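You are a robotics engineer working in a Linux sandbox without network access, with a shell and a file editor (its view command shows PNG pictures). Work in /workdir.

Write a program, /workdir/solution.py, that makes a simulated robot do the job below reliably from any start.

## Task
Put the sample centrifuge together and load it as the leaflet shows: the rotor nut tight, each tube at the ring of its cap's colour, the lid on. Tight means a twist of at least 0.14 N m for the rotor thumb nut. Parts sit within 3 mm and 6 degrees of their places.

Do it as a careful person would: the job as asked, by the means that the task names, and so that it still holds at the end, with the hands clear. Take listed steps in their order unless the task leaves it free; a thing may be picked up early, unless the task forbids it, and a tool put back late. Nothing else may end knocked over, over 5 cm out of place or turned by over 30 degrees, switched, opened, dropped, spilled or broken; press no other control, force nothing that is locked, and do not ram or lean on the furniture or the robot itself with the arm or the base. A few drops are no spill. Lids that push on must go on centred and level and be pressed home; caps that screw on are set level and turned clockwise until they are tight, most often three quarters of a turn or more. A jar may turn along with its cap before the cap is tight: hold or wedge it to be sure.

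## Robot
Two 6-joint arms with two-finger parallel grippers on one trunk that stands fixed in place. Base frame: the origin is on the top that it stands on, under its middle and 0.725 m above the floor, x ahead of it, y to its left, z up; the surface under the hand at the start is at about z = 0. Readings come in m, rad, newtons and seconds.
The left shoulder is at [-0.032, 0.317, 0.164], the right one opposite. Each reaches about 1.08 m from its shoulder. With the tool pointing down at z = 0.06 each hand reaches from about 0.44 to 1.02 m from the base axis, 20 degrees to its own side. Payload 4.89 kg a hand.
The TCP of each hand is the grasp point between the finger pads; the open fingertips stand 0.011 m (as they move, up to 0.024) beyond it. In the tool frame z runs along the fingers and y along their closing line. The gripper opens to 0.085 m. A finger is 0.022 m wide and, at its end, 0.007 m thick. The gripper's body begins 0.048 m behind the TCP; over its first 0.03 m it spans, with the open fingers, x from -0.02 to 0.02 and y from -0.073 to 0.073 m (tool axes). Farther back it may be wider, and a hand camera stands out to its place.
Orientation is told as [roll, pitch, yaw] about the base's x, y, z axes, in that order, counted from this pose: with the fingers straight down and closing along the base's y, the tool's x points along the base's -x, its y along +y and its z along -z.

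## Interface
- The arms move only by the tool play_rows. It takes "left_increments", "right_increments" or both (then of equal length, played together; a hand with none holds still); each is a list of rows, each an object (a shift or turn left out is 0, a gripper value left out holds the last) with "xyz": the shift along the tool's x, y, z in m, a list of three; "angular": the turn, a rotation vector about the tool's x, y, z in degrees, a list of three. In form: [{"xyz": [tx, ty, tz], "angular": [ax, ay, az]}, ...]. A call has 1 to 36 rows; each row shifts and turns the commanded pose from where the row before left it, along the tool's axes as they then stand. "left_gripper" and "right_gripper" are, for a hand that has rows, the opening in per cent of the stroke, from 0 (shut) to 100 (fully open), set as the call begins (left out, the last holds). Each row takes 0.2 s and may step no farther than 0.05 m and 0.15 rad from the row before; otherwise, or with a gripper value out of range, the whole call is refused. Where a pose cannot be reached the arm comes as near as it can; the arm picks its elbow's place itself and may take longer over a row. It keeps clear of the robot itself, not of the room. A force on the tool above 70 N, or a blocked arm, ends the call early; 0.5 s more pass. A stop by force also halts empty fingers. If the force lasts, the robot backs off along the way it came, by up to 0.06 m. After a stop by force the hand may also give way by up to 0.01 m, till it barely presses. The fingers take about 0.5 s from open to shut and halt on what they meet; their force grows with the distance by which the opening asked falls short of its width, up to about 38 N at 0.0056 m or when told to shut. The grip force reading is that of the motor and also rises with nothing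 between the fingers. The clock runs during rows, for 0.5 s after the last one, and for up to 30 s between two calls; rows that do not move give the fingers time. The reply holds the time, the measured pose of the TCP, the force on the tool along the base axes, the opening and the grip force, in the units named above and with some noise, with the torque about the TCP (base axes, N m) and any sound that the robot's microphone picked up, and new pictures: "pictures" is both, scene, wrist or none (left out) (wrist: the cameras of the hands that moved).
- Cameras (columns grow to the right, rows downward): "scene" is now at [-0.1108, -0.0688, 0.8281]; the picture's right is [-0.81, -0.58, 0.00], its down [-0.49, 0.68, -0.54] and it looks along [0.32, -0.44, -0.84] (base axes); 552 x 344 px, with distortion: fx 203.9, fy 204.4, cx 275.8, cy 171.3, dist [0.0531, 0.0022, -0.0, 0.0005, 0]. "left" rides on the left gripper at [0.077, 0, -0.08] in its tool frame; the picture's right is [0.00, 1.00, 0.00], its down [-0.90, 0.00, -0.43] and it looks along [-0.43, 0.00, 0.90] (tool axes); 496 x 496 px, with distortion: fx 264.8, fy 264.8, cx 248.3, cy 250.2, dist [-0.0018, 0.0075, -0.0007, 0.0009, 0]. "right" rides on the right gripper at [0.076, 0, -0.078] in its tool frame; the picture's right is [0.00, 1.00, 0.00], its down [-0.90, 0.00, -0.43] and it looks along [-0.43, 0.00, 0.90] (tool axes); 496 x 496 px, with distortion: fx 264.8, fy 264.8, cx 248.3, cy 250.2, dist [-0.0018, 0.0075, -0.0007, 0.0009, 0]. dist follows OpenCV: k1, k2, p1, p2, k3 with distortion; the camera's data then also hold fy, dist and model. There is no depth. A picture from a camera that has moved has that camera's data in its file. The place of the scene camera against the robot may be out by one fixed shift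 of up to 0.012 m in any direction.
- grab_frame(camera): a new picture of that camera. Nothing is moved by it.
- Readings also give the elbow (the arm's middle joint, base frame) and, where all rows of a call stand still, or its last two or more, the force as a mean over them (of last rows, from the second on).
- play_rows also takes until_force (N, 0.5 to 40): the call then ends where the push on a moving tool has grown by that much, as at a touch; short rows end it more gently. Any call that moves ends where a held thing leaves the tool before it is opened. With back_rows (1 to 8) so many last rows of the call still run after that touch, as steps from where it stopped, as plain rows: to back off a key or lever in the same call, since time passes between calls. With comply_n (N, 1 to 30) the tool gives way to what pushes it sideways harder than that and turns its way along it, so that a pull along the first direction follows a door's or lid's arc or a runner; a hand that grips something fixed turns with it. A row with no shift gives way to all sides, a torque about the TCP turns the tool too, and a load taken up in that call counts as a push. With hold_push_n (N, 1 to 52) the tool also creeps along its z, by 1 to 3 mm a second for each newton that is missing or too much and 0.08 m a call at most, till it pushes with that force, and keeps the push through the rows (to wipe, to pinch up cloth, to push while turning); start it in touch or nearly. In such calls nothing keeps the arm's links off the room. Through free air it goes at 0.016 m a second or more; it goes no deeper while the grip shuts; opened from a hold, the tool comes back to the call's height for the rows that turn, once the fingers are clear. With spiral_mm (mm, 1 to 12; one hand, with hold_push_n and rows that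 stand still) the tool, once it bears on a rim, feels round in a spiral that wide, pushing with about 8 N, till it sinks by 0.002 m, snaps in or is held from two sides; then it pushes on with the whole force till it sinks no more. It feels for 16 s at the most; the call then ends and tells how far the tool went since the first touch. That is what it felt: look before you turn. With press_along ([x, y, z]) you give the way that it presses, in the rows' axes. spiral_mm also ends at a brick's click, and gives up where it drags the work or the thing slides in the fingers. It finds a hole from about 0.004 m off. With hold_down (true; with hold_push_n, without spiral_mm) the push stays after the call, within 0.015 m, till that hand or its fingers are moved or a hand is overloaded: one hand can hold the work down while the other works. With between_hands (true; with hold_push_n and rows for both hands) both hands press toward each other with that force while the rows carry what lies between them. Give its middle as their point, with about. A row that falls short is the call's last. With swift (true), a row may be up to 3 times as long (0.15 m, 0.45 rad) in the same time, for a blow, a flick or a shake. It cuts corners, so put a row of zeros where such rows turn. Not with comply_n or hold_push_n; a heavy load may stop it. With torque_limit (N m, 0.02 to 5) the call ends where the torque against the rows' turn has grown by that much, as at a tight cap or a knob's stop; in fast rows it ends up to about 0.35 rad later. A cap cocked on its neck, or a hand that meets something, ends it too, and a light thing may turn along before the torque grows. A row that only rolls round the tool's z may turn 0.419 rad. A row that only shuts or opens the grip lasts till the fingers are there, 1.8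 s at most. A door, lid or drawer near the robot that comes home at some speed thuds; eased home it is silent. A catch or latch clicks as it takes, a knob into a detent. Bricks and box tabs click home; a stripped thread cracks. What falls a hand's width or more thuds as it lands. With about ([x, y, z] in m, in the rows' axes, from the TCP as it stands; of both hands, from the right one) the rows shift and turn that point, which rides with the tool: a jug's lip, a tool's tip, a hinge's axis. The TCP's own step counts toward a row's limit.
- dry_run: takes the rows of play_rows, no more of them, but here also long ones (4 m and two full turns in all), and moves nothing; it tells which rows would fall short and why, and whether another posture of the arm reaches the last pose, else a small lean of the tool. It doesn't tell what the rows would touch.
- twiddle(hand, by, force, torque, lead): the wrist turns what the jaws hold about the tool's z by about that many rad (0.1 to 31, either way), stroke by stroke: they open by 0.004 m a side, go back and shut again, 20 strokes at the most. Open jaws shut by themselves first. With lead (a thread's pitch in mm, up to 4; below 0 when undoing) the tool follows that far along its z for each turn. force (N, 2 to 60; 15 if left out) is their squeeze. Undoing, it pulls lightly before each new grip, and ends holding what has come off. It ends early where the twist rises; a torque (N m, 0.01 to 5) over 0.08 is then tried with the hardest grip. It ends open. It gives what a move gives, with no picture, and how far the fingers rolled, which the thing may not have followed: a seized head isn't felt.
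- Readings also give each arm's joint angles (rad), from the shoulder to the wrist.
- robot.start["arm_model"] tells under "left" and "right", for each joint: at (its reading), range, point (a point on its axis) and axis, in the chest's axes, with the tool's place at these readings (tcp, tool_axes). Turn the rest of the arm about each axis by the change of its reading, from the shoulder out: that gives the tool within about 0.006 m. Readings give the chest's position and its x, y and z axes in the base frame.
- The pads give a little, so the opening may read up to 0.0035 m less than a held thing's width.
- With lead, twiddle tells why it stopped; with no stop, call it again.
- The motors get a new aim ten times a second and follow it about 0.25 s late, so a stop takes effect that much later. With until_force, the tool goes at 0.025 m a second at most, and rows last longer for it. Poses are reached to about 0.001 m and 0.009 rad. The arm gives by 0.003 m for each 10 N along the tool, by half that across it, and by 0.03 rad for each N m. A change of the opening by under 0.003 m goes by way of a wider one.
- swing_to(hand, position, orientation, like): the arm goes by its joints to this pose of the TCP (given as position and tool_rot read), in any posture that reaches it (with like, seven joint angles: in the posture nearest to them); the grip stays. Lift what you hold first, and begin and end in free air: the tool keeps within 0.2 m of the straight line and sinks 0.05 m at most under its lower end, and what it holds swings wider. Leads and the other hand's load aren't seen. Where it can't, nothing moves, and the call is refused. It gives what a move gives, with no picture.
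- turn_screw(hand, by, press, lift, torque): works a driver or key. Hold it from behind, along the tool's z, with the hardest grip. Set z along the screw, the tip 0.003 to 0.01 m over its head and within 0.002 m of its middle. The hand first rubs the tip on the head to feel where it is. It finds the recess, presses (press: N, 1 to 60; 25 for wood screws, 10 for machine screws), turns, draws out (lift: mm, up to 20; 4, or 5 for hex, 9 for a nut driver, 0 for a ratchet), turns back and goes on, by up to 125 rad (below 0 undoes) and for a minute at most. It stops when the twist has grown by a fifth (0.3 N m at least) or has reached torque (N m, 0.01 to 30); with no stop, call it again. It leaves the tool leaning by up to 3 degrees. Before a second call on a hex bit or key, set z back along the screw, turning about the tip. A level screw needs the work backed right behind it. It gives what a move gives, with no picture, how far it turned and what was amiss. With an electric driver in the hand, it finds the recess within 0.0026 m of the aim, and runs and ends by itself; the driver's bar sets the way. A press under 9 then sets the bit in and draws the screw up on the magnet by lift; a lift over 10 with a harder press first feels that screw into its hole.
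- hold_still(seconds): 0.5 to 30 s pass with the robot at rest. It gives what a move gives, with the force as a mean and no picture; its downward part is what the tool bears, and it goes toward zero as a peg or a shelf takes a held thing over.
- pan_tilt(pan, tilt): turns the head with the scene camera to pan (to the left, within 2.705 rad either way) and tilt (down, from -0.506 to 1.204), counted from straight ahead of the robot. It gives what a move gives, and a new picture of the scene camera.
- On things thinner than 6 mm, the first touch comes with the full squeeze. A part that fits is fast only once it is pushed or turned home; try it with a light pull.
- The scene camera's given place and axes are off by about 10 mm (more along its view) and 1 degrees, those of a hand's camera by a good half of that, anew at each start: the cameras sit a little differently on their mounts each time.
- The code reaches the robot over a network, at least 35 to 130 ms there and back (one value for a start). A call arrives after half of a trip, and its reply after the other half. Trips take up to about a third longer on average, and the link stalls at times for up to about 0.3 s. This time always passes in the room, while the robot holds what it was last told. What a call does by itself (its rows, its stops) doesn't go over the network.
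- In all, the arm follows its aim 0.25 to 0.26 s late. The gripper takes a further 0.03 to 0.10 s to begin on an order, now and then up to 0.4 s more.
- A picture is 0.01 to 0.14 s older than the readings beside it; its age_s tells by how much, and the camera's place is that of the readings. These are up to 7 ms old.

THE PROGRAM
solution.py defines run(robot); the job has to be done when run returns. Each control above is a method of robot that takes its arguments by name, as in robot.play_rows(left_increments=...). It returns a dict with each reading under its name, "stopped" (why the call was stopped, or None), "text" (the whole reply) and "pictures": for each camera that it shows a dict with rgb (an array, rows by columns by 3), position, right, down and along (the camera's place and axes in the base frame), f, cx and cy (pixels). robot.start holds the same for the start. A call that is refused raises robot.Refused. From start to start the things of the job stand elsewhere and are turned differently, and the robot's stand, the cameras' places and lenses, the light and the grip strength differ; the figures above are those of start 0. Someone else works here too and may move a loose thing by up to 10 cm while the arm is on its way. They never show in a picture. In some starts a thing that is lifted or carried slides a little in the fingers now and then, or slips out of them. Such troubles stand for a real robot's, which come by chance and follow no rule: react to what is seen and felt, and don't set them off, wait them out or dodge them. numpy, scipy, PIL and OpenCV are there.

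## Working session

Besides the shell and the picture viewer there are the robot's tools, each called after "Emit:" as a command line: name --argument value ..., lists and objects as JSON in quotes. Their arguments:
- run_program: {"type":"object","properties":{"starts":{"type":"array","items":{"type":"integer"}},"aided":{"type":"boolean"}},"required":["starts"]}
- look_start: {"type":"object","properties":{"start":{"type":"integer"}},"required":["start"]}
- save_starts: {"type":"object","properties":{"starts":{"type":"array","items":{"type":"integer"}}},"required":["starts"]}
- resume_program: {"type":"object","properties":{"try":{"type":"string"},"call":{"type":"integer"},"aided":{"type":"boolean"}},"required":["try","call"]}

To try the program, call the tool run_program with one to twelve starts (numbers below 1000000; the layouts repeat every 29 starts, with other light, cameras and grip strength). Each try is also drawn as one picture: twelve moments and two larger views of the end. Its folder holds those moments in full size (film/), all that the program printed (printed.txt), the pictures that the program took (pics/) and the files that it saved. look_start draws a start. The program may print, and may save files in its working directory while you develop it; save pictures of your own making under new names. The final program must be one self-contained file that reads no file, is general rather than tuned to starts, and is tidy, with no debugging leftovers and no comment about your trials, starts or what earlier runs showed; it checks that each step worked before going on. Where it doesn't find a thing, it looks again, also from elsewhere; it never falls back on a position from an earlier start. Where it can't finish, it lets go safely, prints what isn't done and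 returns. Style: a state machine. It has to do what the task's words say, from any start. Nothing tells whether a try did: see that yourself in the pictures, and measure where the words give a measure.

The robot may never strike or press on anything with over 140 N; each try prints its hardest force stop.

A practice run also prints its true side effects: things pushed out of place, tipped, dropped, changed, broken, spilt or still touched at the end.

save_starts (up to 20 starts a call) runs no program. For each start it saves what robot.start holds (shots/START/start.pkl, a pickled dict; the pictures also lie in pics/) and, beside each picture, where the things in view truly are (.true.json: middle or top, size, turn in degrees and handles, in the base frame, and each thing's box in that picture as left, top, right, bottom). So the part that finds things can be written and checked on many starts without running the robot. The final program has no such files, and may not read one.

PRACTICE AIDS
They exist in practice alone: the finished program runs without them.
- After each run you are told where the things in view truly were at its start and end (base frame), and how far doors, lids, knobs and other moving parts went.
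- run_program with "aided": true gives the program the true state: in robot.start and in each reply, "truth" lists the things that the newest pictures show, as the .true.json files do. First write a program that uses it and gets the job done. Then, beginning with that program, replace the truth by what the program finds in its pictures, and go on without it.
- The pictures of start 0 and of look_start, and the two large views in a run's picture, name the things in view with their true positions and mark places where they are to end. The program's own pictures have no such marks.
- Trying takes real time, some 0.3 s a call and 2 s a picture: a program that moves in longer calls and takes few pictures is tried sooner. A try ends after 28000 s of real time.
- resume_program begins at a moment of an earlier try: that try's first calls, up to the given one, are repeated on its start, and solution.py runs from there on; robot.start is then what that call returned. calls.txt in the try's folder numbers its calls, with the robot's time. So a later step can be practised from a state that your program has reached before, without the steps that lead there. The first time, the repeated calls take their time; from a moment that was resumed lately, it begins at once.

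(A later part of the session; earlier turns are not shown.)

Emit:
run_program --starts '[242,243,244,245,246,247,248]'

```text
start 242: the program ran to its end; ended at 958 s after 334 calls; force stops 0; side effects: none; picture: runs/054_start242/film.png
truly, at the start (base frame, m): rotor middle [0.223, 0.162, 0.013], turned -108.0 degrees; clamp washer middle [0.191, 0.309, 0.005], turned 57.0 degrees; steel bucket middle [0.127, -0.167, 0.032], turned -152.0 degrees; red capped tube middle [0.352, -0.359, 0.056], turned -80.0 degrees; steel bucket middle [0.473, -0.293, 0.032], turned -134.0 degrees; blue capped tube middle [0.33, -0.238, 0.056], turned -80.0 degrees; steel bucket middle [0.459, -0.203, 0.032], turned -119.0 degrees; yellow capped tube middle [0.337, -0.278, 0.056], turned -80.0 degrees; steel bucket middle [0.472, -0.143, 0.032], turned -121.0 degrees; red capped tube middle [0.367, -0.439, 0.056], turned -80.0 degrees; steel bucket middle [0.445, -0.354, 0.032], turned -33.0 degrees; blue capped tube middle [0.345, -0.318, 0.056], turned -80.0 degrees; yellow capped tube middle [0.359, -0.399, 0.056], turned -80.0 degrees; dome lid middle [0.514, 0.258, 0.05], turned -77.0 degrees; rotor thumb nut middle [0.343, 0.226, 0.008], turned 54.0 degrees; centrifuge leaflet middle [0.624, -0.15, 0.133], turned -90.0 degrees
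truly, at the end (base frame, m): rotor middle [0.33, -0.04, 0.116], turned -89.0 degrees; clamp washer middle [0.33, -0.04, 0.134], turned 65.0 degrees; steel bucket middle [0.284, -0.041, 0.09], turned 109.0 degrees; red capped tube middle [0.377, -0.04, 0.112], turned -1.0 degrees; steel bucket middle [0.378, -0.04, 0.09], turned -148.0 degrees; blue capped tube middle [0.352, 0.0, 0.112], turned -23.0 degrees; steel bucket middle [0.354, -0.081, 0.09], turned 137.0 degrees; yellow capped tube middle [0.354, -0.08, 0.112], turned -61.0 degrees; steel bucket middle [0.307, -0.081, 0.09], turned 117.0 degrees; red capped tube middle [0.284, -0.041, 0.112], turned 180.0 degrees; steel bucket middle [0.306, 0.001, 0.09], turned 100.0 degrees; blue capped tube middle [0.307, -0.081, 0.112], turned 171.0 degrees; steel bucket middle [0.353, 0.0, 0.09], turned -59.0 degrees; yellow capped tube middle [0.306, 0.001, 0.112], turned 69.0 degrees; dome lid middle [0.33, -0.041, 0.145], turned -118.0 degrees; rotor thumb nut middle [0.33, -0.04, 0.146], turned -30.0 degrees
Done: the centrifuge is loaded and shut.
calls 334 time 957.6 pics 70 cpu 105 MB 533

start 243: the program ran to its end; ended at 2126 s after 593 calls; force stops 0; side effects: none; picture: runs/054_start243/film.png
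truly, at the start (base frame, m): rotor middle [0.304, -0.129, 0.013], turned 178.0 degrees; clamp washer middle [0.147, -0.059, 0.005], turned -64.0 degrees; steel bucket middle [0.472, -0.403, 0.032], turned 140.0 degrees; red capped tube middle [0.334, -0.597, 0.056], turned -91.0 degrees; blue capped tube middle [0.336, -0.474, 0.056], turned -91.0 degrees; steel bucket middle [0.189, -0.306, 0.032], turned 80.0 degrees; yellow capped tube middle [0.335, -0.515, 0.056], turned -91.0 degrees; steel bucket middle [0.304, -0.757, 0.032], turned 148.0 degrees; red capped tube middle [0.332, -0.679, 0.056], turned -91.0 degrees; blue capped tube middle [0.335, -0.556, 0.056], turned -91.0 degrees; steel bucket middle [0.091, -0.653, 0.032], turned -170.0 degrees; yellow capped tube middle [0.333, -0.638, 0.056], turned -91.0 degrees; dome lid middle [0.513, -0.113, 0.05], turned -163.0 degrees; rotor thumb nut middle [0.224, 0.021, 0.008], turned 4.0 degrees; centrifuge leaflet middle [0.611, -0.464, 0.133], turned -91.0 degrees; tube holder middle [0.334, -0.576, 0.021], turned -91.0 degrees
truly, at the end (base frame, m): rotor middle [0.33, -0.34, 0.116], turned 90.0 degrees; clamp washer middle [0.33, -0.34, 0.134], turned -123.0 degrees; steel bucket middle [0.353, -0.38, 0.09], turned -117.0 degrees; red capped tube middle [0.377, -0.341, 0.112], turned 2.0 degrees; steel bucket middle [0.307, -0.3, 0.09], turned 122.0 degrees; blue capped tube middle [0.307, -0.379, 0.112], turned 87.0 degrees; steel bucket middle [0.307, -0.38, 0.09], turned -11.0 degrees; yellow capped tube middle [0.352, -0.38, 0.112], turned -71.0 degrees; steel bucket middle [0.284, -0.339, 0.09], turned 42.0 degrees; red capped tube middle [0.285, -0.34, 0.112], turned 177.0 degrees; steel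 bucket middle [0.354, -0.299, 0.09], turned -33.0 degrees; blue capped tube middle [0.303, -0.515, 0.009], turned 178.0 degrees; steel bucket middle [0.377, -0.34, 0.09], turned -12.0 degrees; yellow capped tube middle [0.307, -0.3, 0.112], turned 97.0 degrees; dome lid middle [0.513, -0.113, 0.05], turned -163.0 degrees; rotor thumb nut middle [0.33, -0.34, 0.146], turned -153.0 degrees
grip: the nut was not between the fingers
#92 moved nut [-84.   3.   0.]
approach: the right arm would fall short
#293 stopped in row 9 (right hand): the held thing left the tool; the commanded pose is now the measured one
grip: the tube did not come up
grip: the fingers met something on their way to the tube
grip: the fingers met something on their way to the tube
grip: the fingers met something on their way to the tube
grip: the fingers met something on their way to the tube
grip: the fingers met something on their way to the tube
grip: the fingers met something on their way to the tube
grip: the fingers met something on their way to the tube
grip: the fingers met something on their way to the tube
grip: the fingers met something on their way to the tube
Not done: tube 6, lid
calls 593 time 2126.4 pics 166 cpu 610 MB 371

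start 244: the program ran to its end; ended at 945 s after 284 calls; force stops 0; side effects: none; picture: runs/054_start244/film.png
truly, at the start (base frame, m): rotor middle [0.288, 0.159, 0.013], turned -69.0 degrees; clamp washer middle [0.244, 0.354, 0.005], turned -50.0 degrees; steel bucket middle [0.484, 0.077, 0.032], turned -130.0 degrees; red capped tube middle [0.368, -0.329, 0.056], turned -89.0 degrees; steel bucket middle [0.457, -0.262, 0.032], turned 63.0 degrees; blue capped tube middle [0.365, -0.206, 0.056], turned -89.0 degrees; steel bucket middle [0.463, -0.095, 0.032], turned -167.0 degrees; yellow capped tube middle [0.366, -0.247, 0.056], turned -89.0 degrees; steel bucket middle [0.334, -0.493, 0.032], turned 57.0 degrees; red capped tube middle [0.37, -0.411, 0.056], turned -89.0 degrees; steel bucket middle [0.487, -0.189, 0.032], turned 57.0 degrees; blue capped tube middle [0.367, -0.288, 0.056], turned -89.0 degrees; steel bucket middle [0.503, -0.414, 0.032], turned 159.0 degrees; yellow capped tube middle [0.369, -0.37, 0.056], turned -89.0 degrees; dome lid middle [0.508, 0.215, 0.05], turned -88.0 degrees; rotor thumb nut middle [0.068, 0.258, 0.008], turned 140.0 degrees
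truly, at the end (base frame, m): rotor middle [0.33, -0.04, 0.116], turned -87.0 degrees; clamp washer middle [0.33, -0.04, 0.134], turned -77.0 degrees; steel bucket middle [0.487, 0.111, 0.012], turned 54.0 degrees; red capped tube middle [0.368, -0.329, 0.056], turned -89.0 degrees; steel bucket middle [0.283, -0.043, 0.09], turned -123.0 degrees; blue capped tube middle [0.365, -0.206, 0.056], turned -89.0 degrees; steel bucket middle [0.351, 0.002, 0.09], turned 62.0 degrees; yellow capped tube middle [0.366, -0.247, 0.056], turned -89.0 degrees; steel bucket middle [0.304, -0.001, 0.09], turned -131.0 degrees; red capped tube middle [0.37, -0.411, 0.056], turned -89.0 degrees; steel bucket middle [0.376, -0.038, 0.09], turned 50.0 degrees; blue capped tube middle [0.367, -0.288, 0.056], turned -89.0 degrees; steel bucket middle [0.356, -0.08, 0.09], turned 122.0 degrees; yellow capped tube middle [0.369, -0.37, 0.056], turned -89.0 degrees; dome lid middle [0.508, 0.219, 0.05], turned -89.0 degrees; rotor thumb nut middle [0.33, -0.04, 0.146], turned 61.0 degrees
grip: the bucket did not come up
grip: the fingers met something on their way to the bucket
Not done: bucket 6, tube 1, tube 2, tube 3, tube 4, tube 5, tube 6, lid
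calls 284 time 944.7 pics 76 cpu 134 MB 350

start 245: the program ran to its end; ended at 945 s after 339 calls; force stops 0; side effects: none; picture: runs/054_start245/film.png
truly, at the start (base frame, m): rotor middle [0.191, 0.231, 0.013], turned 112.0 degrees; clamp washer middle [0.205, 0.36, 0.005], turned 168.0 degrees; steel bucket middle [0.153, -0.288, 0.032], turned 62.0 degrees; red capped tube middle [0.336, -0.278, 0.056], turned -90.0 degrees; steel bucket middle [0.145, -0.072, 0.032], turned 73.0 degrees; blue capped tube middle [0.336, -0.155, 0.056], turned -90.0 degrees; steel bucket middle [0.181, 0.1, 0.032], turned -180.0 degrees; yellow capped tube middle [0.336, -0.196, 0.056], turned -90.0 degrees; steel bucket middle [0.464, -0.117, 0.032], turned 25.0 degrees; red capped tube middle [0.336, -0.36, 0.056], turned -90.0 degrees; steel bucket middle [0.415, -0.335, 0.032], turned 21.0 degrees; blue capped tube middle [0.336, -0.237, 0.056], turned -90.0 degrees; steel bucket middle [0.45, -0.221, 0.032], turned 147.0 degrees; yellow capped tube middle [0.336, -0.319, 0.056], turned -90.0 degrees; dome lid middle [0.446, 0.33, 0.05], turned -95.0 degrees; rotor thumb nut middle [0.273, 0.358, 0.008], turned -63.0 degrees
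truly, at the end (base frame, m): rotor middle [0.33, 0.01, 0.116], turned 87.0 degrees; clamp washer middle [0.33, 0.01, 0.134], turned -36.0 degrees; steel bucket middle [0.355, 0.049, 0.09], turned -174.0 degrees; red capped tube middle [0.284, 0.013, 0.112], turned 0.0 degrees; steel bucket middle [0.305, -0.03, 0.09], turned 21.0 degrees; blue capped tube middle [0.305, -0.03, 0.112], turned -166.0 degrees; steel bucket middle [0.377, 0.007, 0.09], turned -143.0 degrees; yellow capped tube middle [0.351, -0.031, 0.112], turned -72.0 degrees; steel bucket middle [0.351, -0.032, 0.09], turned -25.0 degrees; red capped tube middle [0.378, 0.007, 0.112], turned -15.0 degrees; steel bucket middle [0.309, 0.051, 0.09], turned 141.0 degrees; blue capped tube middle [0.355, 0.049, 0.112], turned -37.0 degrees; steel bucket middle [0.283, 0.012, 0.09], turned -45.0 degrees; yellow capped tube middle [0.309, 0.051, 0.112], turned 37.0 degrees; dome lid middle [0.33, 0.009, 0.145], turned -142.0 degrees; rotor thumb nut middle [0.33, 0.01, 0.146], turned -62.0 degrees
Done: the centrifuge is loaded and shut.
calls 339 time 944.8 pics 70 cpu 110 MB 538

start 246: the program ran to its end; ended at 1068 s after 387 calls; force stops 0; side effects: none; picture: runs/054_start246/film.png
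truly, at the start (base frame, m): rotor middle [0.213, 0.161, 0.013], turned -158.0 degrees; clamp washer middle [0.087, 0.297, 0.005], turned 179.0 degrees; steel bucket middle [0.149, 0.044, 0.032], turned -178.0 degrees; red capped tube middle [0.288, -0.344, 0.056], turned -89.0 degrees; steel bucket middle [0.349, -0.297, 0.032], turned -74.0 degrees; blue capped tube middle [0.285, -0.221, 0.056], turned -89.0 degrees; steel bucket middle [0.421, -0.233, 0.032], turned 69.0 degrees; yellow capped tube middle [0.286, -0.262, 0.056], turned -89.0 degrees; red capped tube middle [0.29, -0.426, 0.056], turned -89.0 degrees; steel bucket middle [0.294, -0.512, 0.032], turned 59.0 degrees; blue capped tube middle [0.287, -0.303, 0.056], turned -89.0 degrees; steel bucket middle [0.471, -0.397, 0.032], turned 80.0 degrees; yellow capped tube middle [0.289, -0.385, 0.056], turned -89.0 degrees; dome lid middle [0.43, 0.204, 0.05], turned -98.0 degrees; rotor thumb nut middle [0.198, 0.375, 0.008], turned -35.0 degrees; centrifuge base middle [0.28, -0.04, 0.077], turned -90.0 degrees
truly, at the end (base frame, m): rotor middle [0.28, -0.04, 0.116], turned -88.0 degrees; clamp washer middle [0.28, -0.04, 0.134], turned 121.0 degrees; steel bucket middle [0.305, -0.079, 0.09], turned 158.0 degrees; red capped tube middle [0.234, -0.042, 0.112], turned 180.0 degrees; steel bucket middle [0.255, -0.001, 0.09], turned 51.0 degrees; blue capped tube middle [0.259, -0.081, 0.112], turned -144.0 degrees; steel bucket middle [0.327, -0.038, 0.09], turned 59.0 degrees; yellow capped tube middle [0.305, -0.078, 0.112], turned 118.0 degrees; steel bucket middle [0.302, 0.001, 0.09], turned -9.0 degrees; red capped tube middle [0.326, -0.038, 0.112], turned -10.0 degrees; steel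 bucket middle [0.258, -0.081, 0.09], turned 170.0 degrees; blue capped tube middle [0.301, 0.001, 0.112], turned -25.0 degrees; steel bucket middle [0.234, -0.042, 0.09], turned -85.0 degrees; yellow capped tube middle [0.255, -0.001, 0.112], turned 23.0 degrees; dome lid middle [0.281, -0.04, 0.145], turned -127.0 degrees; rotor thumb nut middle [0.28, -0.04, 0.146], turned 35.0 degrees
#204 heard: thud | stopped in row 8 (right hand): the held thing left the tool; the commanded pose is now the measured one
carry: the right arm did not arrive: stopped in row 8 (right hand): the held thing left the tool; the commanded pose is now the measured one
Done: the centrifuge is loaded and shut.
calls 387 time 1068.5 pics 76 cpu 140 MB 545

start 247: the program ran to its end; ended at 968 s after 338 calls; force stops 0; side effects: none; picture: runs/054_start247/film.png
truly, at the start (base frame, m): rotor middle [0.201, 0.172, 0.013], turned -67.0 degrees; clamp washer middle [0.242, 0.385, 0.005], turned 126.0 degrees; steel bucket middle [0.441, -0.261, 0.032], turned -9.0 degrees; red capped tube middle [0.368, -0.299, 0.056], turned -95.0 degrees; steel bucket middle [0.452, -0.197, 0.032], turned 14.0 degrees; blue capped tube middle [0.379, -0.176, 0.056], turned -95.0 degrees; yellow capped tube middle [0.375, -0.217, 0.056], turned -95.0 degrees; steel bucket middle [0.443, -0.418, 0.032], turned -150.0 degrees; red capped tube middle [0.361, -0.381, 0.056], turned -95.0 degrees; blue capped tube middle [0.372, -0.258, 0.056], turned -95.0 degrees; steel bucket middle [0.148, -0.086, 0.032], turned -167.0 degrees; yellow capped tube middle [0.365, -0.34, 0.056], turned -95.0 degrees; dome lid middle [0.484, 0.19, 0.05], turned -93.0 degrees; rotor thumb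 nut middle [0.325, 0.316, 0.008], turned -29.0 degrees; centrifuge leaflet middle [0.591, -0.264, 0.133], turned -91.0 degrees; centrifuge base middle [0.33, -0.04, 0.077], turned -90.0 degrees
truly, at the end (base frame, m): rotor middle [0.33, -0.04, 0.116], turned -87.0 degrees; clamp washer middle [0.33, -0.04, 0.134], turned 106.0 degrees; steel bucket middle [0.284, -0.043, 0.09], turned -177.0 degrees; red capped tube middle [0.284, -0.042, 0.112], turned 7.0 degrees; steel bucket middle [0.377, -0.038, 0.09], turned -12.0 degrees; blue capped tube middle [0.31, -0.081, 0.112], turned 169.0 degrees; steel bucket middle [0.352, 0.002, 0.09], turned 178.0 degrees; yellow capped tube middle [0.305, -0.001, 0.112], turned -50.0 degrees; steel bucket middle [0.305, -0.002, 0.09], turned -15.0 degrees; red capped tube middle [0.377, -0.038, 0.112], turned -9.0 degrees; steel bucket middle [0.309, -0.081, 0.09], turned -119.0 degrees; blue capped tube middle [0.351, 0.001, 0.112], turned -44.0 degrees; steel bucket middle [0.355, -0.079, 0.09], turned -153.0 degrees; yellow capped tube middle [0.355, -0.078, 0.112], turned -137.0 degrees; dome lid middle [0.33, -0.041, 0.145], turned -124.0 degrees; rotor thumb nut middle [0.33, -0.04, 0.146], turned -124.0 degrees
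Done: the centrifuge is loaded and shut.
calls 338 time 967.9 pics 73 cpu 115 MB 548

start 248: the program ran to its end; ended at 967 s after 340 calls; force stops 0; side effects: none; picture: runs/054_start248/film.png
truly, at the start (base frame, m): rotor middle [0.214, 0.174, 0.013], turned 6.0 degrees; clamp washer middle [0.223, 0.326, 0.005], turned 113.0 degrees; steel bucket middle [0.163, -0.142, 0.032], turned 37.0 degrees; red capped tube middle [0.37, -0.332, 0.056], turned -89.0 degrees; steel bucket middle [0.538, -0.429, 0.032], turned -9.0 degrees; blue capped tube middle [0.367, -0.209, 0.056], turned -89.0 degrees; steel bucket middle [0.426, -0.198, 0.032], turned -171.0 degrees; yellow capped tube middle [0.368, -0.25, 0.056], turned -89.0 degrees; steel bucket middle [0.105, -0.175, 0.032], turned 142.0 degrees; red capped tube middle [0.372, -0.414, 0.056], turned -89.0 degrees; steel bucket middle [0.182, -0.431, 0.032], turned -157.0 degrees; blue capped tube middle [0.369, -0.291, 0.056], turned -89.0 degrees; steel bucket middle [0.438, -0.364, 0.032], turned 55.0 degrees; yellow capped tube middle [0.371, -0.373, 0.056], turned -89.0 degrees; dome lid middle [0.478, 0.21, 0.05], turned 162.0 degrees; rotor thumb nut middle [0.297, 0.295, 0.008], turned 76.0 degrees
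truly, at the end (base frame, m): rotor middle [0.33, -0.04, 0.116], turned -91.0 degrees; clamp washer middle [0.33, -0.04, 0.134], turned 98.0 degrees; steel bucket middle [0.308, 0.002, 0.09], turned -96.0 degrees; red capped tube middle [0.377, -0.039, 0.112], turned -10.0 degrees; steel bucket middle [0.306, -0.079, 0.09], turned -113.0 degrees; blue capped tube middle [0.306, -0.079, 0.112], turned 131.0 degrees; steel bucket middle [0.377, -0.04, 0.09], turned -159.0 degrees; yellow capped tube middle [0.353, -0.08, 0.112], turned 121.0 degrees; steel bucket middle [0.353, -0.08, 0.09], turned 150.0 degrees; red capped tube middle [0.284, -0.039, 0.112], turned 179.0 degrees; steel bucket middle [0.354, 0.0, 0.09], turned -92.0 degrees; blue capped tube middle [0.354, 0.0, 0.112], turned -22.0 degrees; steel bucket middle [0.284, -0.039, 0.09], turned -114.0 degrees; yellow capped tube middle [0.308, 0.002, 0.112], turned 56.0 degrees; dome lid middle [0.33, -0.041, 0.145], turned 128.0 degrees; rotor thumb nut middle [0.33, -0.04, 0.146], turned 28.0 degrees
Done: the centrifuge is loaded and shut.
calls 340 time 966.8 pics 70 cpu 107 MB 539
```

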